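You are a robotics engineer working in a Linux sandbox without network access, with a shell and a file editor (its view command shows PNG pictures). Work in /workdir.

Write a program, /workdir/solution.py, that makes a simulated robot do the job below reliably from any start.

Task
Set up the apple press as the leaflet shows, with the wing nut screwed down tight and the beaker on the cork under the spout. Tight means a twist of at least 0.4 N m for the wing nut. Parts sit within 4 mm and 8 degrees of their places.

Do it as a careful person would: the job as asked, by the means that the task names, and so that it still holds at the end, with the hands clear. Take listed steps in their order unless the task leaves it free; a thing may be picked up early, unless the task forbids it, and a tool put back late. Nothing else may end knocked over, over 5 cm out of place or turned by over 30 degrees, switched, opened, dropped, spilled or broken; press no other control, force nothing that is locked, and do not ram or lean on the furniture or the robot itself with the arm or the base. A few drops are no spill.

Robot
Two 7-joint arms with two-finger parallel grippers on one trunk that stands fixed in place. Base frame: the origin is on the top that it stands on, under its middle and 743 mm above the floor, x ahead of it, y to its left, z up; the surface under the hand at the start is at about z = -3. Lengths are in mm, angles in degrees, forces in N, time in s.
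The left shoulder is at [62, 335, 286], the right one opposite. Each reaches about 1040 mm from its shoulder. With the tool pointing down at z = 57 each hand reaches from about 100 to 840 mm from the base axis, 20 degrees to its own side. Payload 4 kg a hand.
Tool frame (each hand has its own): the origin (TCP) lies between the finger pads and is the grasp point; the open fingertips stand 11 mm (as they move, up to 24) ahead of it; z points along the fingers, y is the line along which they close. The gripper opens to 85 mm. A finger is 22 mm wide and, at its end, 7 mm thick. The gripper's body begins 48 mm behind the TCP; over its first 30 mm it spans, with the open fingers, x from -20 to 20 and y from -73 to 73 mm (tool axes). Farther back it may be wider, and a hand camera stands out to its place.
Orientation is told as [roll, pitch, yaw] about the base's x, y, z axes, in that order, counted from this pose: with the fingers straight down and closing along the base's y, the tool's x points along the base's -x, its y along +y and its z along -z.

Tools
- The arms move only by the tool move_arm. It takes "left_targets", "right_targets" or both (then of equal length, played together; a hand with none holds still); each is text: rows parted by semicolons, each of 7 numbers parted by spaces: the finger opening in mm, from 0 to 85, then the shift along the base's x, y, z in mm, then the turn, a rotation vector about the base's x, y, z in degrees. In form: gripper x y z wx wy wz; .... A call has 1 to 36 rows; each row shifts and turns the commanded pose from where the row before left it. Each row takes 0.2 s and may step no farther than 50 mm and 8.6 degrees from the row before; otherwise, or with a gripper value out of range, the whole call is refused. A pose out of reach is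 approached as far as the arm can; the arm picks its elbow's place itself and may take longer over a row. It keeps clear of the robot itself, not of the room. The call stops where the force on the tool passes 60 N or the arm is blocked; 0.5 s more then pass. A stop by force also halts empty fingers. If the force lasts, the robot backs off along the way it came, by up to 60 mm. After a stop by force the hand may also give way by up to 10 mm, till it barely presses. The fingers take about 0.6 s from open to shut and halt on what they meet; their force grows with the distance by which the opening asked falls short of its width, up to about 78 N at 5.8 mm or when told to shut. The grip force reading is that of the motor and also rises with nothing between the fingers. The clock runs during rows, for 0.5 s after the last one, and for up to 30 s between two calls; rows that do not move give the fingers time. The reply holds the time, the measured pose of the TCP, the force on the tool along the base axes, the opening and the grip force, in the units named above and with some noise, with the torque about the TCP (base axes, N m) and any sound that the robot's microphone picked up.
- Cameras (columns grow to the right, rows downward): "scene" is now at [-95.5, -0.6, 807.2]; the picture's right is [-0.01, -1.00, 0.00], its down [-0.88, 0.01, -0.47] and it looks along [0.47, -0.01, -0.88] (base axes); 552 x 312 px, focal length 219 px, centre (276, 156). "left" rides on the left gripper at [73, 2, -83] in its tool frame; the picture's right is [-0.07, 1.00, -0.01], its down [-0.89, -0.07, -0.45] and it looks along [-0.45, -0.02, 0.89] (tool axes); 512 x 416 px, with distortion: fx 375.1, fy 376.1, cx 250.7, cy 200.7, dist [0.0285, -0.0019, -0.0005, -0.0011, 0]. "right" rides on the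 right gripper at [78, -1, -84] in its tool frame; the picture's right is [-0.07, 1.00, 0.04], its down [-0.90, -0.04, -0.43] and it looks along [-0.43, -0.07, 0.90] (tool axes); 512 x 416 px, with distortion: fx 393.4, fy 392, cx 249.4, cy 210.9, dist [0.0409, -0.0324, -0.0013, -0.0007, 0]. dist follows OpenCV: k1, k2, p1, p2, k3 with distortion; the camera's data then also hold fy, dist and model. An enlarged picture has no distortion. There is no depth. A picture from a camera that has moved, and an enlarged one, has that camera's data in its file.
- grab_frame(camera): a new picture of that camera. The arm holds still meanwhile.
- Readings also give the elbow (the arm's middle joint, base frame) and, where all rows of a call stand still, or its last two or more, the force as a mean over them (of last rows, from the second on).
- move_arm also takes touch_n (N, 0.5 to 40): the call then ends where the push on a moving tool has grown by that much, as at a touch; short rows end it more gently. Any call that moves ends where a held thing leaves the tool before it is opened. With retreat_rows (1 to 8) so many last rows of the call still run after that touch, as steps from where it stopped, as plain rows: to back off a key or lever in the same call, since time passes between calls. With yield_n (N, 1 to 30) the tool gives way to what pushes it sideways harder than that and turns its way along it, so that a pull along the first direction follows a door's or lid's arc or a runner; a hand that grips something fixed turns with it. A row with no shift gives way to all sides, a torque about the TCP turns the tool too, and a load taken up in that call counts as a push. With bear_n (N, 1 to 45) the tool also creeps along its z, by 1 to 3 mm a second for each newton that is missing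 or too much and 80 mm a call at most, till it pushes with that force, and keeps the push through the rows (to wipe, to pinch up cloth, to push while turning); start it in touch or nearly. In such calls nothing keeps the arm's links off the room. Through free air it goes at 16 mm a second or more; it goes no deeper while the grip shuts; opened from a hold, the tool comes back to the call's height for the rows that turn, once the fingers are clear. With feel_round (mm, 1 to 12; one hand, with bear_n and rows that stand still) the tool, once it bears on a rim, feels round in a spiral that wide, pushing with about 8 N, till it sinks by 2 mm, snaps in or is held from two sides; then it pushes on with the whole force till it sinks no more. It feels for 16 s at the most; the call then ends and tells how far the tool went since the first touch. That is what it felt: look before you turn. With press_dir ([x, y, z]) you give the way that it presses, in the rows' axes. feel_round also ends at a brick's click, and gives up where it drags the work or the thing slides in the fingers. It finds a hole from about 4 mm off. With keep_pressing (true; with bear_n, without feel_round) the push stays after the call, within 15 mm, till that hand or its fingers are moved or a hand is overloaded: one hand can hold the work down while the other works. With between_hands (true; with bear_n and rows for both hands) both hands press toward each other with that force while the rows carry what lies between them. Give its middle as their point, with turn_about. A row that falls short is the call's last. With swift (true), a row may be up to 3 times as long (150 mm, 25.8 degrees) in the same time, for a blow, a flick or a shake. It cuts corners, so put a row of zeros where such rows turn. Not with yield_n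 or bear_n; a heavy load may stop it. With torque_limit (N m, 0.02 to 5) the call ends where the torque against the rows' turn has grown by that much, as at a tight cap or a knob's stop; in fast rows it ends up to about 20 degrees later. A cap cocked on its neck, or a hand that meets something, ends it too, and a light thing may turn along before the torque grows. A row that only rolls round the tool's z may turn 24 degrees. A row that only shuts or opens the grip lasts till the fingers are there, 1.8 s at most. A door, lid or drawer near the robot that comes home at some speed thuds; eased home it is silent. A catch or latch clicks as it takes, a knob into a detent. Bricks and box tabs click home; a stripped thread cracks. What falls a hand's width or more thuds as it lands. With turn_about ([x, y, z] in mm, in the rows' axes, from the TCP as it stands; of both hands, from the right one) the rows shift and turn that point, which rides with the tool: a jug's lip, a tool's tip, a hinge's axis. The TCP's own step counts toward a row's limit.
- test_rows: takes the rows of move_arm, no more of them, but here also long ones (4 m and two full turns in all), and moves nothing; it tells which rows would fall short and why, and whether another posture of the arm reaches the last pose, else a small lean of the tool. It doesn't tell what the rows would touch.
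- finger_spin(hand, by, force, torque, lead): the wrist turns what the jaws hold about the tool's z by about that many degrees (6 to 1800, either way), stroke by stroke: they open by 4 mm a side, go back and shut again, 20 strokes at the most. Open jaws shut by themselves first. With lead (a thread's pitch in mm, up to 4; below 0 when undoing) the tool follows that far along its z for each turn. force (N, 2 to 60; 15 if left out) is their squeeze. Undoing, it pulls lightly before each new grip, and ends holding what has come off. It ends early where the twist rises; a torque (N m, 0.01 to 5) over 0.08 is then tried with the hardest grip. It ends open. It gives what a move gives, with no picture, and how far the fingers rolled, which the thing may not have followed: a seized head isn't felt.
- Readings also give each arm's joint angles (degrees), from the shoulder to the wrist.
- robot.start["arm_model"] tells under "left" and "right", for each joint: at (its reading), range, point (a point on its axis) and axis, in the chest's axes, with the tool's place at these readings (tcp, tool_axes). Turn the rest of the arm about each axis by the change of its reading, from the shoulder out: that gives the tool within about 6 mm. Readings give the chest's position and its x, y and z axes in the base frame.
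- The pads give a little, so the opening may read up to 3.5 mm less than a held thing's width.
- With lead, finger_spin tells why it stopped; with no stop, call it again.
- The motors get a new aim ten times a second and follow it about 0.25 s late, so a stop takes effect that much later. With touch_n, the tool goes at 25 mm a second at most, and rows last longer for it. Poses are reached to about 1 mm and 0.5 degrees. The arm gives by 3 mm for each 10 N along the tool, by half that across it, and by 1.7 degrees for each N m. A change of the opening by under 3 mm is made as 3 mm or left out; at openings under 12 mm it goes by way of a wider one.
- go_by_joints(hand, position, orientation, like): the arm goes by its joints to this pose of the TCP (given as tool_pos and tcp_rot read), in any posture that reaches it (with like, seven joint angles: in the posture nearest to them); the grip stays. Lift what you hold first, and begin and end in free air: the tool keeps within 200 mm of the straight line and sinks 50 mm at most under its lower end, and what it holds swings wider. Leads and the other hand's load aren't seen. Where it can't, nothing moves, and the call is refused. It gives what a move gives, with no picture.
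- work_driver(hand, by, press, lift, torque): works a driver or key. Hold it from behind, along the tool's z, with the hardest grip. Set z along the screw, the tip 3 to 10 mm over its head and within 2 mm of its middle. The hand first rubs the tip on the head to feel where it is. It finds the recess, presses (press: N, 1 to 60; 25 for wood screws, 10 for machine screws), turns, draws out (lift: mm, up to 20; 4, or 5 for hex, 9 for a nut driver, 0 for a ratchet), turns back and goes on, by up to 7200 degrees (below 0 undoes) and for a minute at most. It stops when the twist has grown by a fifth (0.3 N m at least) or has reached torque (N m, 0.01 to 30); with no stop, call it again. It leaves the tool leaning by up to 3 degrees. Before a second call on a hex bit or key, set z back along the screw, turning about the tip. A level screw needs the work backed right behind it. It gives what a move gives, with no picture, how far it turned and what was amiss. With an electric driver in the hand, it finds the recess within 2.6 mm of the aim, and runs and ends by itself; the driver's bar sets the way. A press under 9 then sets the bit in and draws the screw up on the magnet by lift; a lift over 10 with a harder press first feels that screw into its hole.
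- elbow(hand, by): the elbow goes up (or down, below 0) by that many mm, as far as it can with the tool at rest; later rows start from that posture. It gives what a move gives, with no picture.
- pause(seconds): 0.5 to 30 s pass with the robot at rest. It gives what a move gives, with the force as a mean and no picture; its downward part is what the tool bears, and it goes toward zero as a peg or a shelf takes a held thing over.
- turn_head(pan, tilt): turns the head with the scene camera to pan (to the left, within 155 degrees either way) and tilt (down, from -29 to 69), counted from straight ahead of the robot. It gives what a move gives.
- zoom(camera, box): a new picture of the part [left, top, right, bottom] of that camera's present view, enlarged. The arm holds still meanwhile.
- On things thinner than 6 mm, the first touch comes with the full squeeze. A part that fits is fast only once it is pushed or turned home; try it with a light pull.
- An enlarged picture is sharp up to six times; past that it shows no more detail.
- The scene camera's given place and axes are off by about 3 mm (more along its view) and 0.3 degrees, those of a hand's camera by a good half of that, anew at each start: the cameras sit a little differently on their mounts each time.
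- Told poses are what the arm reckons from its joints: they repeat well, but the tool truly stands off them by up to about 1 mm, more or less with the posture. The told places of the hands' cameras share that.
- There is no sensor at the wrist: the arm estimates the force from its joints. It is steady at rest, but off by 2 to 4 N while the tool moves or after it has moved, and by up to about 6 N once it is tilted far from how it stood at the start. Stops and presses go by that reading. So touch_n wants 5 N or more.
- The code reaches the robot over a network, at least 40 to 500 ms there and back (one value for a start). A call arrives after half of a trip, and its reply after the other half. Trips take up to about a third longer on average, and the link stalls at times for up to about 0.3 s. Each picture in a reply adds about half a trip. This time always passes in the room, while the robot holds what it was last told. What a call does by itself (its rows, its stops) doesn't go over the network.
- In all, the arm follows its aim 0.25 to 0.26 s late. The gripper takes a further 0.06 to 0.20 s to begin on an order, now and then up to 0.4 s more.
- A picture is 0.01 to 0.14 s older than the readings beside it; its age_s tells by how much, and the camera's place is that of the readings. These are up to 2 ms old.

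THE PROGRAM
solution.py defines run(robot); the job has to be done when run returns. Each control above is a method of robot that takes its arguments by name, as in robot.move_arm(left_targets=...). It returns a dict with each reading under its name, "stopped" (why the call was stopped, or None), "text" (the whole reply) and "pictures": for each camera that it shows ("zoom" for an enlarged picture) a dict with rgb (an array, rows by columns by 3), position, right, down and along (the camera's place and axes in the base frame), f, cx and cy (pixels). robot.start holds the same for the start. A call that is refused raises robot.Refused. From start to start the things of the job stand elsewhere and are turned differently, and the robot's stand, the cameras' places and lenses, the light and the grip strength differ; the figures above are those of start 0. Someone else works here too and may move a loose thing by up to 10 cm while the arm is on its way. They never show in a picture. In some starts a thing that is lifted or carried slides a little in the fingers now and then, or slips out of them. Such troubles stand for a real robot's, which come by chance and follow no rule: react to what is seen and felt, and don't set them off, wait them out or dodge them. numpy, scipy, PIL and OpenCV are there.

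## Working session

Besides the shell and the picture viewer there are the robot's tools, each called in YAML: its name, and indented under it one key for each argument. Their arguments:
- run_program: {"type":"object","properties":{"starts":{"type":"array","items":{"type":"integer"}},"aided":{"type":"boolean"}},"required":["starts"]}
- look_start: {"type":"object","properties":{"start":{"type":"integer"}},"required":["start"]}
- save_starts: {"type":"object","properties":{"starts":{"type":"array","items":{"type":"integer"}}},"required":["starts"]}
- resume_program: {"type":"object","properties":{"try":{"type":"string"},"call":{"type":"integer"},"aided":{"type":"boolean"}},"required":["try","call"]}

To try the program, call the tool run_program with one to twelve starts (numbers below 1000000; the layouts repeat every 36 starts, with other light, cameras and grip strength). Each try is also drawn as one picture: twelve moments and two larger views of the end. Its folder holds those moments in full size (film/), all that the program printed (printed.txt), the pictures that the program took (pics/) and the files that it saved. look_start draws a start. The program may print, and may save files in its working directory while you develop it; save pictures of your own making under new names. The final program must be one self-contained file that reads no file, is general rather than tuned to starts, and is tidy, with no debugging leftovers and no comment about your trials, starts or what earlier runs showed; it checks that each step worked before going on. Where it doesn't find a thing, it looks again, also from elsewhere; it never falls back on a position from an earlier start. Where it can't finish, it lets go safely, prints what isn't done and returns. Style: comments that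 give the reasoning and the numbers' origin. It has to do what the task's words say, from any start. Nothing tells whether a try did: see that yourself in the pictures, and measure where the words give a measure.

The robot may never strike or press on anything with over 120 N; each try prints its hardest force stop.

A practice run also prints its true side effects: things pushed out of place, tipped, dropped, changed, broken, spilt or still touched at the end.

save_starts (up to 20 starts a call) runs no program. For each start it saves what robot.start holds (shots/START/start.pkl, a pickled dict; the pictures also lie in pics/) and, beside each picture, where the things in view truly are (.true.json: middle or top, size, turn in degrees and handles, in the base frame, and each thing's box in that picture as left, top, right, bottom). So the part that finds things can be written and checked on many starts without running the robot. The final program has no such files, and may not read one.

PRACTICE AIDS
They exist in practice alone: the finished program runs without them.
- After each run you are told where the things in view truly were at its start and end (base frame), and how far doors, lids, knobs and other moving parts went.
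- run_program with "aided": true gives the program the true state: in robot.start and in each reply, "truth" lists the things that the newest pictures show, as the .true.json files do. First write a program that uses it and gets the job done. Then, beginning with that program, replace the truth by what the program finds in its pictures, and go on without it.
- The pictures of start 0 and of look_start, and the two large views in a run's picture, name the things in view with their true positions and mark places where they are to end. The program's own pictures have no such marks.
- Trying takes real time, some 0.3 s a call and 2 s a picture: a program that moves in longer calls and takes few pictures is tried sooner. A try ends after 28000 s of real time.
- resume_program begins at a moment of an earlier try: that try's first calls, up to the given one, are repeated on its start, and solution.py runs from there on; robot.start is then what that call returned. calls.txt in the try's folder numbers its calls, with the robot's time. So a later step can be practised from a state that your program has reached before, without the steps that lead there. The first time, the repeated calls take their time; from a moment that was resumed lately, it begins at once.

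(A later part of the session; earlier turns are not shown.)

```bash
cd /workdir/dev; cat src/30_vision.py src/35_find.py
```

```text
# --------------------------------------------------------------------------------------
# Measuring in pictures: a thing's edges are laid over the picture and moved until they
# lie on its steps of colour. Steps are taken between logarithms, so that neither the
# light nor a colour cast matters.
# --------------------------------------------------------------------------------------

CLEAR_STEP = 0.04   # a step of log colour per pixel that stands out of the cameras' grain


class View:
    """A picture without distortion, and what of the robot stood in the way when it was taken."""

    def __init__(self, camera, picture, error=(0, 0, 0), balls=None, hands=()):
        self.camera, self.balls, self.hands = camera, balls, list(hands)
        self.pose = shift(*(np.array(picture["position"]) + error))
        self.pose[:3, :3] = np.c_[picture["right"], picture["down"], picture["along"]]
        self.focal = picture["f"]
        self.tool = self.width = None   # of the hand that took it
        self.ignored = None             # marks pixels that are not to count
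        self.middle = np.array([picture["cx"], picture["cy"]]) - 0.5
        self.rgb = np.asarray(picture["rgb"])
        self.size = np.array(self.rgb.shape[1::-1])

    @property
    def eye(self):
        return self.pose[:3, 3]

    def image(self):
        floor = 6 + 0.1 * np.median(self.rgb)   # keeps the grain in dark places small
        return np.log(cv2.GaussianBlur(self.rgb.astype(np.float32), (0, 0), 0.7) + float(floor))

    def project(self, points):
        local = (points - self.eye) @ self.pose[:3, :3]
        return local[..., :2] / np.maximum(local[..., 2:], 1) * self.focal + self.middle

    def sample(self, pixels):
        """The log colour at an array (rows, columns, 2) of pixels."""
        return cv2.remap(self.image, pixels.astype(np.float32), None, cv2.INTER_LINEAR,
                         borderMode=cv2.BORDER_REPLICATE)

    def sees(self, points, screens=()):
        pixels = self.project(points)
        seen = np.all((pixels > 2) & (pixels < self.size - 3), axis=1)
        if self.ignored is not None:
            seen[seen] = self.ignored[tuple(pixels[seen].round().astype(int).T[::-1])] == 0
        if self.balls is not None:
            seen[seen] = ~balls_hide(self.balls, points[seen], self.eye)
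        for screen in [*self.hands, *screens]:
            seen[seen] = ~screen.hides(points[seen], self.eye)
        return seen

    def sees_map(self, points, screens=()):
        """The same for a fine grid of points, of which every fourth is tested."""
        coarse = points[2::4, 2::4]
        seen = self.sees(coarse.reshape(-1, 3), screens).reshape(coarse.shape[:2])
        seen = ndimage.binary_erosion(seen, border_value=1)
        return cv2.resize(seen.astype(np.float32), points.shape[1::-1]) > 0.5


class Probe:
    """One thing's visible edges in one view, with the picture's steps across each of them."""

    def __init__(self, view, place, x, screens, reach):
        thing = place(x, view)
        edges = thing.edges(view.eye)
        self.share = 0.0
        if len(edges):
            seen = view.sees(apply(thing.frame, edges[:, :3]), screens)
            edges, self.share = edges[seen], seen.mean()
        self.count = len(edges)
        if not self.count:
            return
        self.points = points = apply(thing.frame, edges[:, :3])
        pixels = view.project(points)
        along = view.project(apply(thing.frame, edges[:, :3] + edges[:, 3:])) - pixels
        along /= norm(along)[:, None] + 1e-9
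        across = along[:, ::-1] * [1, -1]
        self.pixels = pixels
        self.per_mm = view.focal / np.median(norm(points - view.eye))
        # How far each edge point moves across its edge for a unit of each parameter.
        self.slopes = np.stack(
            [np.sum((view.project(apply(place(x + step, view).frame, edges[:, :3])) - pixels)
                    * across, axis=1) / 1e-3 for step in 1e-3 * np.eye(len(x))], axis=1)
        span = np.ceil(min(reach * self.per_mm, 150) + 4)
        self.offsets = np.arange(-span, span + 0.1, 0.5)
        line = pixels[:, None] + across[:, None] * self.offsets[:, None]
        colour = sum(view.sample(line + along[:, None] * k) for k in (-1.5, 0, 1.5)) / 3
        steps = 2 * norm(ndimage.gaussian_filter1d(colour, 1.2, axis=1, order=1))
        self.strength = steps ** 2 / (steps ** 2 + CLEAR_STEP ** 2)
        self.peaks = self.strength * (steps >= ndimage.maximum_filter1d(steps, 5, axis=1))

    def nearest(self, width):
        """For each edge point, the offset and the weight of the best step near it."""
        width = max(width * self.per_mm, 1.0)
        score = self.peaks * np.exp(-0.5 * (self.offsets / width) ** 2)
        return self.offsets[score.argmax(axis=1)], score.max(axis=1)

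    def votes(self, changes, width):
        """How well the edges would lie on steps after each of these parameter changes."""
        width = 2 * max(width * self.per_mm, 1.0)
        bell = np.exp(-0.5 * (np.arange(-int(2 * width), int(2 * width) + 1) / width) ** 2)
        spread = np.exp(ndimage.grey_dilation(np.log(self.peaks + 0.02),
                                              structure=np.log(bell)[None], mode="nearest"))
        rows = np.arange(0, self.count, 1 + self.count // 250)
        columns = 2 * (changes @ self.slopes[rows].T - self.offsets[0]) + 0.5
        columns = np.clip(columns, 0, len(self.offsets) - 1).astype(int)
        return spread[rows, columns].mean(axis=1) * self.count


Fit = collections.namedtuple("Fit", "x support share probes")


def fit(views, models, spread, search=None, start=None):
    """Finds the parameters x that lay the models' edges on the pictures.

    A model is (place, screens): place(x, view) gives the thing, and the screens may hide it.
    `spread` is how far each parameter is expected to be from 0. A wide random search over
    `search` comes first, because an edge easily locks on to its neighbour; least squares
    follow. Support is the mean weight of the edges (0 to 1), share the part of them in sight.
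    """
    spread = np.array(spread, float)
    search = spread if search is None else np.array(search, float)
    x = np.zeros(len(spread)) if start is None else np.array(start, float)
    random = np.random.default_rng(0)

    def probe(reach):
        probes = [Probe(view, place, x, screens, reach)
                  for view in views for place, screens in models]
        return [p for p in probes if p.count]

    for part in (1.0, 0.4) if search.any() else ():
        probes = probe(4 * part * search.max())
        if probes:
            draws = np.vstack([np.zeros(len(x)), random.normal(size=(2500, len(x)))])
            changes = draws * search * part
            votes = sum(p.votes(changes, 0.2 * part * search.max()) for p in probes)
            x = x + changes[np.argmax(votes * (1 - 0.01 * norm(draws * (search > 0)) ** 2))]
    for width in (1.0, 0.7, 0.5, 0.4, 0.4):
        probes = probe(3 * width)
        if not probes:
            return Fit(x, 0.0, 0.0, [])
        matrix, pull = np.diag(spread ** -2.0), -x / spread ** 2
        for p in probes:
            offset, weight = p.nearest(width)
            # An edge point is good to a pixel, and to 0.6 mm for the sake of the bevels; as
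            # neighbours err alike, all of them count as 30 at the most.
            weight = weight / (1 + (0.6 * p.per_mm) ** 2) * min(1, 30 / p.count)
            matrix += p.slopes.T @ (p.slopes * weight[:, None])
            pull += p.slopes.T @ (offset * weight)
        x = x + np.linalg.solve(matrix, pull)
    support = np.concatenate([p.nearest(0.6)[1] for p in probes]).mean()
    return Fit(x, support, max(p.share for p in probes), probes)


def grid(x_range, y_range, pitch):
    """Points (rows, columns, 3) over a rectangle at z = 0."""
    x, y = np.meshgrid(np.arange(*x_range, pitch), np.arange(*y_range, pitch), indexing="ij")
    return np.dstack([x, y, 0.0 * x])


def find_tray(view):
    """The middle of the press's tray: a green disc of 150 mm with no green around it."""
    points = grid((-200, 950), (-800, 800), 5) + [0, 0, TRAY_FLOOR]
    seen = view.sees(points.reshape(-1, 3)).reshape(points.shape[:2])
    if not seen.any():
        return None
    colour = view.sample(view.project(points))
    green = colour[..., 1] - colour[..., 0]
    green = np.clip((green - np.median(green[seen]) - 0.15) / 0.2, 0, 1) * seen
    radius = norm(grid((-110, 111), (-110, 111), 5))
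    disc, ring = radius < 70, (radius > 88) & (radius < 110)
    score = cv2.filter2D(green, -1, disc / disc.sum() - ring / ring.sum())
    return points.reshape(-1, 3)[score.argmax()] if score.max() > 0.3 else None


def fit_press(view, wide, tray):
    """The press's place, turn and scale, from an enlarged picture and one of the whole bench."""
    found = []
    for scale in (0.94, 1.0, 1.06):
        # Up or down the line of sight to the tray at this scale; then all the way round.
        ray = tray - view.eye
        x, y, _ = view.eye + ray * (scale * 86 + TABLE_GUESS - view.eye[2]) / ray[2]
        bowl = Thing("press", shift(x, y, TABLE_GUESS), scale, SOLIDS["press"][2:4])
        result = fit([view], [(sized(bowl), ())], (6, 6, 1e-3, 2))
        found.append((result.support, sized(bowl)(result.x, view)))
    bowl = max(found, key=SCORE)[1]
    board = Thing("press", bowl.pose, bowl.scale, [SOLIDS["press"][k] for k in (0, 1, 4)])
    bench = Thing("bench", bowl.pose, solids=[BENCH])
    scores = []
    for yaw in range(0, 360, 2):
        probes = [(Probe(picture, sized(thing), np.array([0, 0, yaw, 0.0]), [bowl], 3 * slack), slack)
                  for picture, thing, slack in ((view, board, 2), (wide, bench, 6))]
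        scores.append(sum(p.nearest(slack)[1].sum() / (p.count + 40)
                          for p, slack in probes if p.count))
    press = Thing("press", bowl.pose @ turn(z=2 * np.argmax(scores)), bowl.scale)
    result = fit([view], [(sized(press), ())], (2, 2, 2, 1))
    return sized(press)(result.x, view), result


TABLE_GUESS = -3.0   # the task's height of the table, till it is measured


def sized(thing):
    """A model that slides (x, y), turns (yaw) and grows (percent) on the table."""
    return lambda x, view: thing.at(stepped(thing.pose, (x[0], x[1], 0), (0, 0, x[2])),
                                    thing.scale * (1 + x[3] / 100))


def upright(thing):
    """A model that shifts (x, y, z) and turns about the vertical."""
    return lambda x, view: thing.at(stepped(thing.pose, x[:3], (0, 0, x[3])))


def floating(thing):
    """A model that shifts (x, y, z) and turns about all three axes, round its middle."""
    pivot = shift(*thing.centre)
    return lambda x, view: thing.at(shift(*x[:3]) @ pivot @ turn(*x[3:]) @ inverse(pivot)
                                    @ thing.pose)


def gripped(held):
    """A model that shifts (x, y, z) in the tool frame and turns about the pads' ends."""
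    pivot = shift(z=15)
    return lambda x, view: held.at(view.tool @ shift(*x[:3]) @ pivot @ turn(*x[3:])
                                   @ inverse(pivot) @ held.pose)


def pad(width, side):
    """A finger's pad: black rubber on a grey plate.

    It is built four times too large and scaled down, which puts more points on its short edges.
    """
    tip, y = fingertip(width), width / 2
    corners = [((-PAD_HALF, side * (y + a), tip - PAD_LENGTH), (PAD_HALF, side * (y + b), tip))
               for a, b in ((0, PAD_RUBBER), (PAD_RUBBER, PAD_THICK))]
    return Thing("hand", np.eye(4), 1 / 4, [Box(*np.multiply(each, 4)) for each in corners])


def fit_pads(views):
    """How far a hand's camera is from its told place (tool axes), by where it sees the pads."""
    def finger(side):
        pads = {view: pad(view.width, side) for view in views}
        return lambda x, view: pads[view].at(view.tool @ shift(x[0], x[1] + side * x[3], x[2]))

    # Only the pads' ends tell the error along the fingers, so that needs several first guesses.
    results = [fit(views, [(finger(-1), ()), (finger(1), ())], (3, 3, 6, 0.3), (2, 2, 1.5, 0.3),
                   (0, 0, z, 0)) for z in (0, -3, 3, -6, 6)]
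    result = max(results, key=lambda each: each.support)
    return -result.x[:3], result


# --------------------------------------------------------------------------------------
# Finding parts: the picture is redrawn as a map of the table, rims and patches of colour
# in the map suggest parts, and each suggestion has to pass a fit of all its edges.
# --------------------------------------------------------------------------------------

MAP_PITCH = 2.0
# The radius and height of each round part's plainest rim; the basket's is the hole in the pulp.
RIMS = {"drain board": (67, 6), "basket": (15.5, 54), "pressure plate": (39, 4), "beaker": (27, 51)}
# Each part's shade, its lightness counted from the bench's, and the spread from light to light.
SHADES = {"drain board": ((-0.65, 0.60, 0.43), (0.30, 0.13, 0.25)),
          "half-moon": ((-0.75, 0.62, 0.42), (0.34, 0.17, 0.25)),
          "basket": ((-0.25, 0.33, 0.60), (0.30, 0.13, 0.25)),
          "block": ((-1.15, 0.38, 0.31), (0.35, 0.14, 0.25)),
          "pressure plate": ((-0.95, -0.32, 0.32), (0.35, 0.15, 0.25)),
          "wing nut": ((-0.80, 1.05, 0.19), (0.40, 0.26, 0.30)),
          "beaker": ((-0.15, 0.10, 0.20), (0.30, 0.08, 0.12))}


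def shade_of(colours):
    """Log lightness, log red over green, and log green over blue."""
    red, green, blue = np.moveaxis(colours, -1, 0)
    return np.dstack([(red + green + blue) / 3, red - green, green - blue])


def shades(view, points):
    return shade_of(view.sample(view.project(points)))


def oddness(kind, shade, wood):
    """By how many spreads a shade differs from that of this kind of part."""
    mean, spread = SHADES[kind]
    return norm((shade - wood * [1, 0, 0] - mean) / spread)


def contrast(a, b):
    """How far two shades are apart; red against green is what shadows change least."""
    return norm((a - b) * [1, 3, 1])


def mean_under(values, seen, mask):
    """The mean of a map's seen values under a sliding mask; it fades where little is seen."""
    total, weight = (signal.fftconvolve(a, b[::-1, ::-1], "same")
                     for a, b in ((values * seen, mask), (seen, np.abs(mask))))
    return total.real / np.maximum(weight, 0.6 * np.abs(mask).sum())


def suggestions(view, table, part, screens):
    """Poses on the table (a grid of points) at which the view may show this part."""
    radius, height = ((0, part.centre[2]) if part.has_heading
                      else np.multiply(RIMS[part.kind], part.scale))
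    points = table + height * UP
    seen, shade = view.sees_map(points, screens), shades(view, points)
    window = grid((-80, 81), (-80, 81), MAP_PITCH)
    if radius:
        # Squared as complex numbers, the steps across a rim agree whichever side is lighter.
        dx, dy = np.gradient(shade, axis=(0, 1))
        steps = np.sum((dx + 1j * dy) ** 2, axis=-1)
        ring = (np.exp(-2j * np.arctan2(window[..., 1], window[..., 0]))
                * (np.abs(norm(window) - radius) < 1.5 * MAP_PITCH))
        yaws, scores = [0], [mean_under(steps / (np.abs(steps) + CLEAR_STEP ** 2), seen, ring)]
    else:
        yaws, scores = range(0, 360 if part.kind == "half-moon" else 180, 15), []
        # The wood's shade is the median over 200 mm, as the arms cast wide shadows.
        wood = np.where(seen[..., None], shade, np.median(shade[seen], axis=0))[::8, ::8]
        wood = cv2.resize(ndimage.median_filter(wood, (13, 13, 1)), seen.shape[::-1])
        like = np.clip((contrast(shade, wood) - 0.2) / 0.6, 0, 1)
        for yaw in yaws:
            out = np.min([part.at(turn(z=yaw) @ part.pose).distance(window + share * height * UP)
                          for share in (0.6, 1, 1.4)], axis=0)
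            scores.append(mean_under(like, seen, 1.0 * (out < 0))
                          - mean_under(like, seen, 1.0 * (np.abs(out - 9) < 5)))
    scores = np.array(scores)
    best = scores.max(axis=0)
    peaks = np.argwhere((best == ndimage.maximum_filter(best, 15)) & (best > 0.25))
    peaks = sorted(map(tuple, peaks), key=lambda at: -best[at])[:3 if radius else 7]
    heading = np.degrees(np.arctan2(*(table[1, 0] - table[0, 0])[1::-1]))
    yaws = heading + np.array(yaws)[scores.argmax(axis=0)]
    return [(best[at], shift(*table[at]) @ turn(z=yaws[at]) @ part.pose) for at in peaks]


def settle(views, part, screens, reach, height=1e-3):
    """Fits a resting part that may be off by `reach` sideways and by `height` up or down."""
    spin = 1.3 * reach if part.has_heading else 1e-3
    model = upright(part)
    result = fit(views, [(model, screens)], (reach, reach, height, spin))
    return model(result.x, None), result


def stands_out(view, part, screens):
    """How cleanly a part's outline parts its shade from the wood's, and how like that shade is."""
    points = grid((-120, 120), (-120, 120), MAP_PITCH) + part.foot - 0.5 * UP
    seen, shade = view.sees_map(points, screens), shades(view, points)
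    covered = part.hides(points.reshape(-1, 3), view.eye).reshape(seen.shape)
    away = ndimage.distance_transform_edt(~covered) * MAP_PITCH
    inside, outside = covered & seen, (away > 2) & (away < 9) & seen
    if inside.sum() <= 0.3 * covered.sum() or outside.sum() < 50:
        return 0.0, 0.0
    own, wood = (np.median(shade[mask & seen], axis=0) for mask in (covered, ~covered & (away < 60)))
    nearer = contrast(shade, own) < contrast(shade, wood)
    odd = oddness(part.kind, own, wood)
    return nearer[inside].mean() - nearer[outside].mean(), 1 / (1 + (odd / 3) ** 4)


def overlap(part, other):
    """Whether two things would take up the same piece of the table."""
    points = grid((-70, 70), (-70, 70), 4).reshape(-1, 3) + part.foot + 2 * UP
    points = points[part.distance(points) < 3]
    return np.sum(other.distance(points) < 1) > 0.3 * len(points)


def bench_map(press, pitch, margin=25):
    """A grid of points on the bench's top."""
    return apply(press.pose, grid(*np.c_[BENCH.low + margin, BENCH.high - margin][:2], pitch))


def find_parts(views, press, samples, screens, least):
    """Merits and parts that lie on the bench as the samples do over the origin, the best first."""
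    found, bench = [], bench_map(press, MAP_PITCH)
    for view in views:
        seen = view.sees_map(bench, screens)
        if seen.sum() < 2000:
            continue
        table = bench[ndimage.find_objects(ndimage.maximum_filter(seen, 41).astype(int))[0]]
        for sample in samples:
            for score, pose in suggestions(view, table, sample, screens):
                part, result = settle([view], sample.at(pose), screens, 2 + 2 * sample.has_heading)
                if part.has_heading:   # its shadow may have drawn the suggestion farther aside
                    part, result = settle([view], part, screens, 4)
                clean, like = stands_out(view, part, screens)
                found.append((result.support * np.sqrt(result.share) * like
                              * (score if part.kind == "basket" else clean), part))
    taken = list(screens)
    for merit, part in sorted(found, key=SCORE, reverse=True):
        if merit > least and not any(overlap(part, each) or overlap(each, part) for each in taken):
            taken.append(part)
            yield merit, part


def find_leaflet(view, press):
    """The leaflet behind the press, by the foot of its sheet: paper is bluer than wood."""
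    points = bench_map(press, 4)
    seen = view.sees_map(points, [press])
    if not seen.any():
        return None
    blue = view.sample(view.project(points)) @ [-1, 0, 1.3]
    paper = np.clip((blue - np.percentile(blue[seen], 40) - 0.2) / 0.08, -1, 1)
    behind = apply(inverse(press.pose), points)[..., 1] > 100
    guesses = []
    for yaw, scale in itertools.product(range(-21, 22, 3), (0.94, 1.0, 1.06)):
        x, y, _ = np.moveaxis(apply(turn(z=-yaw), grid((-300, 301), (-160, 161), 4)), -1, 0)
        beyond = np.abs(x) - SHEET.high[0] * scale
        # Paper along the foot, none in front of it and none to its sides.
        score = behind * sum(weight * mean_under(paper, seen, 1.0 * mask) for weight, mask in (
            (0.5, (beyond < 0) & (y > 0) & (y < 20)), (-0.3, (beyond < 0) & (y < 0) & (y > -20)),
            (-0.2, (np.abs(beyond - 20) < 15) & (y > 0) & (y < 24))))
        pose = shift(*points.reshape(-1, 3)[score.argmax()]) @ turn(z=yaw_of(press.pose) + yaw)
        guesses.append((score.max(), Thing("leaflet", pose @ turn(x=-SHEET_LEAN), scale, [SHEET])))
    score, sheet = max(guesses, key=SCORE)
    result = fit([view], [(sized(sheet), [press])], (8, 4, 1.5, 3))
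    sheet = sized(sheet)(result.x, view)
    sure = score > 0.55 and result.support > 0.65 and result.share > 0.55
    return Thing("leaflet", sheet.pose, sheet.scale, [EASEL]) if sure else None
```

```bash
cd /workdir/dev; cat src/55_grasp.py
```

```text
# --------------------------------------------------------------------------------------
# Grasps, and the straight lines on which a part is taken up and put down.
# --------------------------------------------------------------------------------------

RELEASE = 5.0   # the fingers let go by so much more than the part's width
AJAR = 6.0      # the opening with which the fingertips feel or drag something
BASKET_ROLL = 16
BENDS = (0.45, 0.9)   # slopes of a way up that has to pass a post or the leaflet

Grasp = collections.namedtuple("Grasp", "pose hold width wide cost")
Line = collections.namedtuple("Line", "arm grasp poses postures cost")


def pinch(x, y, z, lean, width, end=1):
    """The tool pose that closes along y, with the pads' lowest corner at (end * x, y, z).

    The hand leans toward that end. A lean above 0 has the camera on the low side.
    """
    angle = np.radians(abs(lean))
    return (shift(end * (x - PAD_HALF * np.cos(angle)), y, z + PAD_HALF * np.sin(angle))
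            @ turn(z=90 - 90 * end) @ turn(y=abs(lean)) @ DOWN @ turn(z=180 * (lean > 0))
            @ shift(z=-fingertip(width)))


def grasps(part, any_hold=False):
    """Tool poses in the part's frame, the best first.

    The spindle comes up through the middle of the press, so the hand leans away from it, the
    more the lower the part goes. Else an upright hand is better: its camera looks down.
    With any_hold there are also grasps that only serve to bring a part out of a corner.
    """
    s, steep = part.scale, (8, -8, 25, -25, 40, -40, -55)
    # The middle and the width of what is pinched, then rows of x, z and leans for pinch().
    y, width, good, others = {
        "drain board": (0, 28 * s, [(2, 8 * s + 1.5, (38, 45, -56))], [(8, 10 * s, steep)]),
        "basket": (0, 6 * s, [(2, -9 * s - 2, (28, 40, -55))], [(6, -9 * s - 2, steep)]),
        "half-moon": (24 * s, 20 * s, [(30 * s, 10 * s + 2, (-25, 12, -12, 25, -40, 40)),
                                       (33, 16 * s + 1, (8, -8, 20, -20))],
                      [(x, 10 * s + 2, steep) for x in (36, 5, -15)]),
        "block": (0, 20 * s, [(33, 6 * s, (-8, 8, -25, 25, -40, 40))],
                  [(x, 13 * s, steep) for x in (41, 5, -20)]),
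        "pressure plate": (0, 32 * s, [(PAD_HALF, 6 * s + 2, (0,)), (4, 6 * s + 2, steep[2:])], []),
        "wing nut": (0, 26 * s, [(PAD_HALF, 4, (0,))], [(5, 4, steep)]),
        "beaker": (0, 56 * s, [(8, 24 * s, (22, 35, 42, 48, -40, -48, -55))], [(8, 24 * s, (0,))]),
    }[part.kind]
    holds = [(pinch(x, y, z, lean, width, end), width)
             for x, z, leans in good + others * any_hold for lean in leans
             for end in ((1, -1) if part.kind in ("basket", "half-moon") else (1,))]
    if part.kind == "wing nut" and any_hold:
        holds += [(pinch(x, 0, 13 * s, lean, 9 * s), 9 * s) for x in (40, -18) for lean in steep]
    if part.kind == "basket":
        # Its weight, 58 mm beside the wall, pries weak fingers open. With the hand rolled
        # outward, the outer finger bears lower on the wall and has half as much lever again.
        holds = [(shift(0, 58 * s, 63 * s) @ turn(x=-BASKET_ROLL) @ pose, 12.5 * s)
                 for pose, _ in holds]
    found = [Grasp(pose, inverse(pose), width, min(width + spare, MAX_OPENING),
                   3 * k / len(holds) + cost)
             for spare, cost in ((22, 0), (10, 3)) for k, (pose, width) in enumerate(holds)]
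    if part.kind == "basket" and any_hold:
        # Away from the spindle, one finger can go deep into the hole that is meant for it.
        pose = pinch(PAD_HALF, 35.5 * s, 30 * s, 0, 51 * s)
        found = [Grasp(pose, inverse(pose), 51 * s, 51 * s + 9, -10)
                 for pose in (pose, pose @ turn(z=180))] + found
    if part.kind == "block" and any_hold:
        # A block that lies athwart is met askew; the fingers turn it as they close.
        found += [Grasp(turn(z=skew) @ pose, inverse(pose), width, MAX_OPENING, 6)
                  for skew in (47, -47)
                  for pose in (pinch(14, 0, 7, lean, width) for lean in (8, -40, -55, -62))]
    return found


def back_grasps(part):
    """Grasps for a part that has fallen on another face; they leave room for a proper one."""
    s, found = part.scale, []
    # As it lies on that face: the middle and the width of what is pinched, then x and z.
    rows = {"half-moon": {OVER: (0, 52, 13, 13 * s), SIDE: (7, 9.6, 24, 40 * s),
                          BACK: (-7, 9.6, 36, 41 * s)},
            "block": {SIDE: (0, 20, 48 * s, 6), OVER: (0, 20, 46 * s, 5), END: (0, 20, 11, 64 * s)},
            "pressure plate": {OVER: (0, 78, 9, 12 * s)},
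            "wing nut": {SIDE: (-2.4, 18.3, 48 * s, 7 * s), OVER: (0, 8.8, 48 * s, 6)},
            "beaker": {OVER: (0, 56, 9, 36 * s), END: (0, 56, 26 * s, 20 * s)}}
    for face, (y, width, x, z) in rows.get(part.kind, {}).items():
        lying = faces(part)[1 + FACES[part.kind].index(face)]
        for spare, lean, end in itertools.product((22, 10), (0, -20, 20, -40), (1, -1)):
            pose = inverse(lying) @ pinch(x, y * s, z, lean, width * s, end)
            found.append(Grasp(pose, inverse(pose), width * s, min(width * s + spare, MAX_OPENING),
                               abs(lean) / 30 + 3 * (spare < 20)))
    return sorted(found, key=lambda grasp: grasp.cost)


class Planner(Room):
    """Chooses the hand, the grasp and the postures for a part."""

    def free_air(self, pose, direction, least, held=None, bends=()):
        """The nearest pose in that direction from which the arm may swing.

        Beside a post or the leaflet the direction may bend sideways by one of `bends`.
        """
        balls = np.vstack([HAND_BALLS, held.balls]) if held else HAND_BALLS
        aside = np.array([np.zeros(3), *(bend * turn(z=yaw)[:3, 0]
                                         for bend in bends for yaw in range(0, 360, 45))])
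        moves = (direction + aside)[:, None] * np.arange(15, 400, 15)[:, None]
        centres = apply(pose, balls[:, :3]) + moves[:, :, None]
        balls = np.concatenate([centres, 0 * centres[..., :1] + balls[:, 3:]], axis=-1)
        gaps = np.minimum(self.room_gaps(balls), ball_gaps(balls, self.posts)).min(axis=-1)
        # A way on which the gap narrows again leads past something.
        narrows = np.maximum(np.minimum(gaps[:, :-1], SWING_GAP) - gaps[:, 1:], 0).cumsum(axis=1)
        moves, short = moves[:, 1:], np.maximum(SWING_GAP + 5 - gaps[:, 1:], 0)
        cost = (norm(moves) + 1e4 * (norm(moves) < least) + 150 * norm(aside)[:, None]
                + 50 * short + 10 * narrows)
        return stepped(pose, moves.reshape(-1, 3)[cost.argmin()])

    def slide_out(self, part):
        """The shift, if any, that takes a part out from under the tray or the spout."""
        outward = (part.centre - self.press.pose[:3, 3]) * [1, 1, 0]
        for length in range(0, 130, 10) if part.centre[2] < self.table + 60 else ():
            move = length * outward / norm(outward) + 3 * UP * (length > 0)
            if all(part.at(stepped(part.pose, move + z * UP)).gap_to(self.press) > 10
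                   for z in range(25, 86, 15)):
                return move
        return np.zeros(3)

    def pick_line(self, part, pose):
        """In along the fingers, where the camera keeps the part in view, and up."""
        bends = BENDS * int(part.foot[2] < self.table + 30)
        hover, out = self.free_air(pose, -pose[:3, 2], 89, bends=bends), self.slide_out(part)
        lifted = self.free_air(stepped(pose, out), UP, 70, part.at(inverse(pose) @ part.pose), bends)
        return [hover, between(hover, pose, 0.5), pose,
                stepped(pose, out) if out.any() else between(pose, lifted, 0.5), lifted]

    def stroke(self, pose):
        """Half a turn clockwise from this pose, and up."""
        turned = [stepped(pose, 0, -yaw * UP) for yaw in range(36, 181, 36)]
        return [*turned, self.free_air(turned[-1], UP, 89)]

    def place_line(self, held, seat):
        """Straight down, and out along the fingers; the beaker slides in under the spout."""
        pose, out = seat @ inverse(held.pose), self.slide_out(held.at(seat))
        local = apply(inverse(self.press.frame), seat[:3, 3])
        over = (SPINDLE_TOP - local[2]) * self.press.scale if norm(local[:2]) < 60 else 0
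        hover = self.free_air(stepped(pose, out), UP, over + 50, held)
        near = stepped(pose, out) if out.any() else between(hover, pose, 0.5)
        away = self.free_air(pose, -pose[:3, 2], 89)
        if held.kind == "wing nut" and over:   # its wings must point where a stroke can begin
            return [hover, near, pose, *self.stroke(pose)]
        return [hover, near, pose, between(pose, away, 0.5), away]

    def cheapest(self, arm, grasp, lines, courses, gap_of, haste):
        """The best course, with a cost for the way to it and for a tight fit of the hand."""
        best, gap_of = None, functools.lru_cache(maxsize=None)(gap_of)
        costs = [each.cost + haste * norm(each.postures[0] - arm.posture)
                 + self.setbacks * self.random.random() for each in courses]
        for cost, course in sorted(zip(costs, courses), key=SCORE):
            if best and cost + 0.3 > best.cost:
                break
            gap = gap_of(course.index)
            cost += 4 * (1 - min(gap, 1)) ** 2
            if gap > 0 and (not best or cost < best.cost):
                best = Line(arm, grasp, lines[course.index], course.postures, cost)
        return best

    def picking(self, arm, part, grasp):
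        hands = {k: arm.hand(pose @ grasp.pose, grasp.wide)
                 for k, pose in enumerate(twins(part.kind, part.pose))}
        if len(hands) < 3:   # a quick test spares most of the search
            hands = {k: hand for k, hand in hands.items() if self.hand_gap(hand, part) > 1}
        lines = [self.pick_line(part.at(hand.pose @ inverse(grasp.pose)), hand.pose)
                 for hand in hands.values() if hand.points[:, 2].min() > self.table + 2.5]

        def gap_of(index):
            hover, _, pose, _, lifted = lines[index]
            hands = [arm.hand(between(pose, hover, t), grasp.wide) for t in (0, 0.25, 0.6)]
            hands += [arm.hand(between(pose, lifted, t), grasp.width) for t in (0.25, 0.6)]
            return (min(self.hand_gap(hand, part) for hand in hands) - 1) / 12

        courses = self.courses(arm, lines, last=part.at(grasp.hold), without=part)
        return self.cheapest(arm, grasp, lines, courses, gap_of, 0.004)

    def placing(self, arm, held, grasp, seats, haste=0.0, slack=0.0):
        lines = [self.place_line(held, pose) for seat in seats
                 for pose in twins(held.kind, seat, held.kind == "wing nut")]

        def gap_of(index):
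            _, near, pose, *onward = lines[index]
            hands = [arm.hand(each, grasp.width + RELEASE)
                     for each in (pose, between(pose, onward[0], 0.5), *onward[1:-1])]
            hands += [arm.hand(between(pose, near, t), grasp.width) for t in (0.4, 1)]
            return (min(self.hand_gap(hand) for hand in hands) + slack) / 3

        courses = self.courses(arm, lines, first=held)
        return self.cheapest(arm, grasp, lines, courses, gap_of, haste)

    def choose(self, part, seats, any_hold=False):
        """The best line, if any, to pick the part up so that it can go to one of the seats."""
        best = None
        arms = sorted(self.arms, key=lambda arm: abs(norm(part.centre - arm.chain.foot) - 450))
        for grasp, arm in itertools.product(grasps(part, any_hold), arms):
            if best and best.cost < grasp.cost + 1.5:
                break
            pick = self.picking(arm, part, grasp)
            place = pick and self.placing(arm, part.at(grasp.hold), grasp, seats)
            if place:
                cost = pick.cost + place.cost + grasp.cost + self.setbacks * self.random.random()
                if not best or cost < best.cost:
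                    best = pick._replace(cost=cost)
        return [best] if best else []

    def carrying(self, part, seat):
        """For each arm, lines that take the basket to its seat without a swing or a turn."""
        found = {arm: [] for arm in self.arms}
        for grasp in grasps(part)[:6]:
            lines = []
            for start in twins(part.kind, part.pose):
                pose = start @ grasp.pose
                over, *down = self.place_line(part.at(grasp.hold),
                                              stepped(start, (seat - start)[:3, 3]))
                lifted = stepped(pose, (over - pose)[2, 3] * UP)
                lines.append([*self.pick_line(part.at(start), pose)[:3], between(pose, lifted, 0.5),
                              *(between(lifted, over, k / 4) for k in range(5)), *down])
            for arm in self.arms:
                courses = sorted(self.courses(arm, lines, without=part), key=lambda each: -each.cost)
                found[arm] += [Line(arm, grasp, lines[k], course.postures, course.cost + grasp.cost)
                               for k, course in {each.index: each for each in courses}.items()]
        return found.values()

    def pair(self, part, seats):
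        """Two lines on which the hands carry the basket together, by opposite sides.

        One hand can hold it by the rim, but loses it as soon as it slides a little.
        """
        def side(line):
            return yaw_of(line.poses[2] @ line.grasp.hold)

        def free(line):
            arm, (hover, _, pose, *onward) = line.arm, line.poses
            hands = [arm.hand(between(pose, hover, t), line.grasp.wide) for t in (0, 0.25, 0.6)]
            hands += [arm.hand(each, line.grasp.width + RELEASE) for each in onward]
            gaps = self.gaps(arm, line.postures[4:9], part.at(line.grasp.hold), without=part)
            return gaps.min() > SWING_GAP and min(self.hand_gap(each, part) for each in hands) > 1

        sides = self.carrying(part, seats[0])
        pairs = [(a, b) for a, b in itertools.product(*sides) if abs(wrap(side(a) - side(b))) > 150]
        pairs.sort(key=lambda lines: sum(line.cost for line in lines)
                   + self.setbacks * self.random.random())
        verdicts = {}
        for lines in pairs:
            a, b = (line.arm.balls(line.postures) for line in lines)
            if min(ball_gaps(a[:, WRIST], b).min(), ball_gaps(b[:, WRIST], a).min(),
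                   ball_gaps(a, b)[[0, -1]].min(), ball_gaps(a, b).min() + SWING_GAP) > SWING_GAP:
                verdicts.update({id(line): free(line) for line in lines if id(line) not in verdicts})
                if all(verdicts[id(line)] for line in lines):
                    return lines
        return []

    def ease(self, spots, without=None):
        """How much room there is at these places on the table, and how easy they are to reach."""
        room = np.min([thing.distance(spots + 15 * UP)
                       for thing in self.things if thing is not without], axis=0)
        reach = np.array([norm(spots - arm.chain.foot) for arm in self.arms])
        return (np.minimum(np.minimum(room, reach.min(axis=0) - 100), 150)
                - 0.3 * np.maximum(np.abs(reach - 470).min(axis=0) - 80, 0)
                - 3 * np.maximum(reach.min(axis=0) - 750, 0))

    def free_spots(self, count=4):
        """The easiest places on the table round the press."""
        spots = apply(self.press.pose, grid((-420, 421), (-240, 241), 20).reshape(-1, 3))
        merit, found = self.ease(spots), []
        for _ in range(count):
            found.append(shift(*spots[merit.argmax()]))
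            merit[norm(spots - found[-1][:3, 3]) < 150] = -np.inf
        return found

    def relay(self, part, seats, plan):
        """A line to a free spot from which there is such a plan for the part, and that spot."""
        for spot in self.free_spots(6):
            for yaw in (0,) if part.kind in ROUND else (0, 90):
                if plan(part.at(spot @ turn(z=yaw)), seats):
                    lines = self.choose(part, [spot @ turn(z=yaw)], any_hold=True)
                    if lines:
                        return lines, spot @ turn(z=yaw)
        return [], None

    def resting_places(self, held):
        """For each face, the upright one first, and each free spot: the poses to put a part in."""
        for face, spot in itertools.product(faces(held), self.free_spots(8)):
            hand = face @ inverse(held.pose)
            if gripper(MAX_OPENING / 2).at(hand @ shift(z=-10)).foot[2] > 0:
                pitch = 45 if held.at(face).has_heading else 360
                yield [spot @ turn(z=yaw) @ face for yaw in range(0, 360, pitch)]

    def salvaging(self, part):
        """A line to pick a part up by any hold, so long as it can be put down on some face."""
        holds = sorted(grasps(part, any_hold=True) + back_grasps(part),
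                       key=lambda hold: (part.pose @ hold.pose)[2, 2] + self.random.random())
        for hold, arm in itertools.product(holds, self.arms):
            pick, held = self.picking(arm, part, hold), part.at(hold.hold)
            if pick and any(self.placing(arm, held, hold, poses)
                            for poses in self.resting_places(held)):
                return pick
        return None

    def touching(self, arm, spot, leans, move=0, part=None):
        """A line that brings the fingertips down on a spot, along by `move`, and up."""
        poses = [shift(*spot) @ turn(z=yaw) @ pinch(PAD_HALF * (not lean), 0, 0, lean, AJAR)
                 for yaw in range(0, 360, 30) for lean in leans]
        lines = [[self.free_air(pose, UP, 89, bends=BENDS), stepped(pose, 12 * UP), end,
                  self.free_air(end, UP, 89, bends=BENDS)]
                 for pose in poses for end in [stepped(pose, move + 12 * UP)]]

        def gap_of(index):
            hover, near, end, _ = lines[index]
            return (min(self.hand_gap(arm.hand(pose, AJAR), part)
                        for pose in (between(hover, near, 0.5), near, end)) - 6) / 4

        return self.cheapest(arm, None, lines, self.courses(arm, lines, without=part), gap_of, 0.01)

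    def dragging(self, part):
        """A line on which the fingertips, pressed on a part, draw it toward an easier place."""
        def gap(move):
            return self.hand_gap(part.at(stepped(part.pose, move + 2 * UP)), part)

        moves = np.array([70 * turn(z=yaw)[:3, 0] for yaw in range(0, 360, 20)])
        merit = self.ease(part.foot + moves, part) + self.random.normal(0, 5, len(moves))
        free = [move for move in moves[np.argsort(-merit)]
                if min(gap(move * k / 8) for k in range(1, 9)) > min(gap(0), 2) - 1]
        top = np.r_[part.centre[:2], part.points[:, 2].max()]
        for move, arm in itertools.product(free[:4], self.arms):
            line = self.touching(arm, top, (0, 30, -30, -60), move, part)
            if line:
                return line
        return None

    def showing(self, giver, held, tool):
        """Random poses in which to hold a part out to the other hand, which comes as `tool`.

        Both hands point down as far as they can, and toward each other; there is bare bench
        below, in case the part falls.
        """
        across = np.sign(self.other(giver).chain.foot[1]) * np.array([0, 0.5, 0])
        turns = Rotation.random(1500, self.random)
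        merit = turns.apply(UP) @ (across - UP) - turns.apply(tool[:3, 2]) @ (across + UP)
        spots = bench_map(self.press, 20, 120).reshape(-1, 3)
        spots = spots[(norm(spots - [450, 0, 0]) < 300) & (self.press.distance(spots) > 70)]
        return [centred(held, turn(*spin) @ held.pose,
                        self.random.choice(spots) + self.random.uniform(150, 450) * UP).pose
                @ inverse(held.pose)
                for spin in turns.as_rotvec(degrees=True)[np.argsort(-merit)[:80]]]

    def meeting(self, giver, held, hold, seats):
        """Lines on which one hand holds a part out, and the other takes it fit for a seat."""
        taker, offers = self.other(giver), []
        for grasp, pose in itertools.product(grasps(held), twins(held.kind, held.pose)):
            gap = min(taker.hand(pose @ grasp.pose @ shift(z=-a), grasp.wide).gap_to(
                      giver.hand(shift(z=-b), hold.width + RELEASE))
                      for a, b in ((0, 0), (40, 0), (0, 40)))
            if gap > 4:
                offers.append((grasp.cost / 2 + 30 / gap + self.setbacks * self.random.random(),
                               grasp, pose @ grasp.pose))
        for _, grasp, tool in sorted(offers, key=SCORE)[:8]:
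            if not self.placing(taker, held.at(grasp.hold), grasp, seats):
                continue
            poses, back = self.showing(giver, held, tool), shift(z=-100)
            gives = [[pose, pose, pose @ back] for pose in poses]
            takes = [[pose @ tool @ back, pose @ tool, pose @ tool] for pose in poses]
            pairs = [(Line(giver, hold, gives[a.index], a.postures, a.cost),
                      Line(taker, grasp, takes[b.index], b.postures, b.cost))
                     for a, b in itertools.product(self.courses(giver, gives, first=held),
                                                   self.courses(taker, takes))
                     if a.index == b.index]
            for lines in sorted(pairs, key=lambda pair: sum(
                    line.cost + line.poses[1][2, 3] / 300
                    + 0.004 * norm(line.postures[0] - line.arm.posture) for line in pair)):
                a, b = (line.arm.balls(line.postures).reshape(3, -1, 4) for line in lines)
                if min(ball_gaps(a[:, :LINKS], b).min(), ball_gaps(b[:, :LINKS], a).min()) > 40:
                    return lines
        return None

    def passing(self, part, seats):
        """A line to pick up a part from another face so that the other hand can take it over."""
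        picks = []
        for hold, arm in itertools.product(back_grasps(part), self.arms):
            if len(picks) < 6:
                picks += filter(None, [self.picking(arm, part, hold)])
        picks.sort(key=lambda pick: pick.cost + pick.grasp.cost
                   + self.setbacks * self.random.random())
        for places, pick in itertools.product((seats, self.free_spots()), picks):
            if self.meeting(pick.arm, part.at(pick.grasp.hold), pick.grasp, places):
                return [pick], places
        return [], None

    def screwing(self, nut):
        """The best line for a stroke: down round the nut's hub, half a turn, and up."""
        grasp = grasps(nut)[0]
        poses = [pose @ grasp.pose for pose in twins(nut.kind, nut.pose)]
        lines = [[*self.pick_line(nut, pose)[:3], *self.stroke(pose)] for pose in poses]
        found = []
        for arm in self.arms:
            def gap_of(index):
                return min(self.hand_gap(arm.hand(pose, grasp.wide), nut) for pose in lines[index])

            courses = self.courses(arm, lines, without=nut)
            found.append(self.cheapest(arm, grasp, lines, courses, gap_of, 0.01))
        if not any(found):
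            raise Trouble("no hand has room to turn the wing nut")
        return min(filter(None, found), key=lambda line: line.cost)
```

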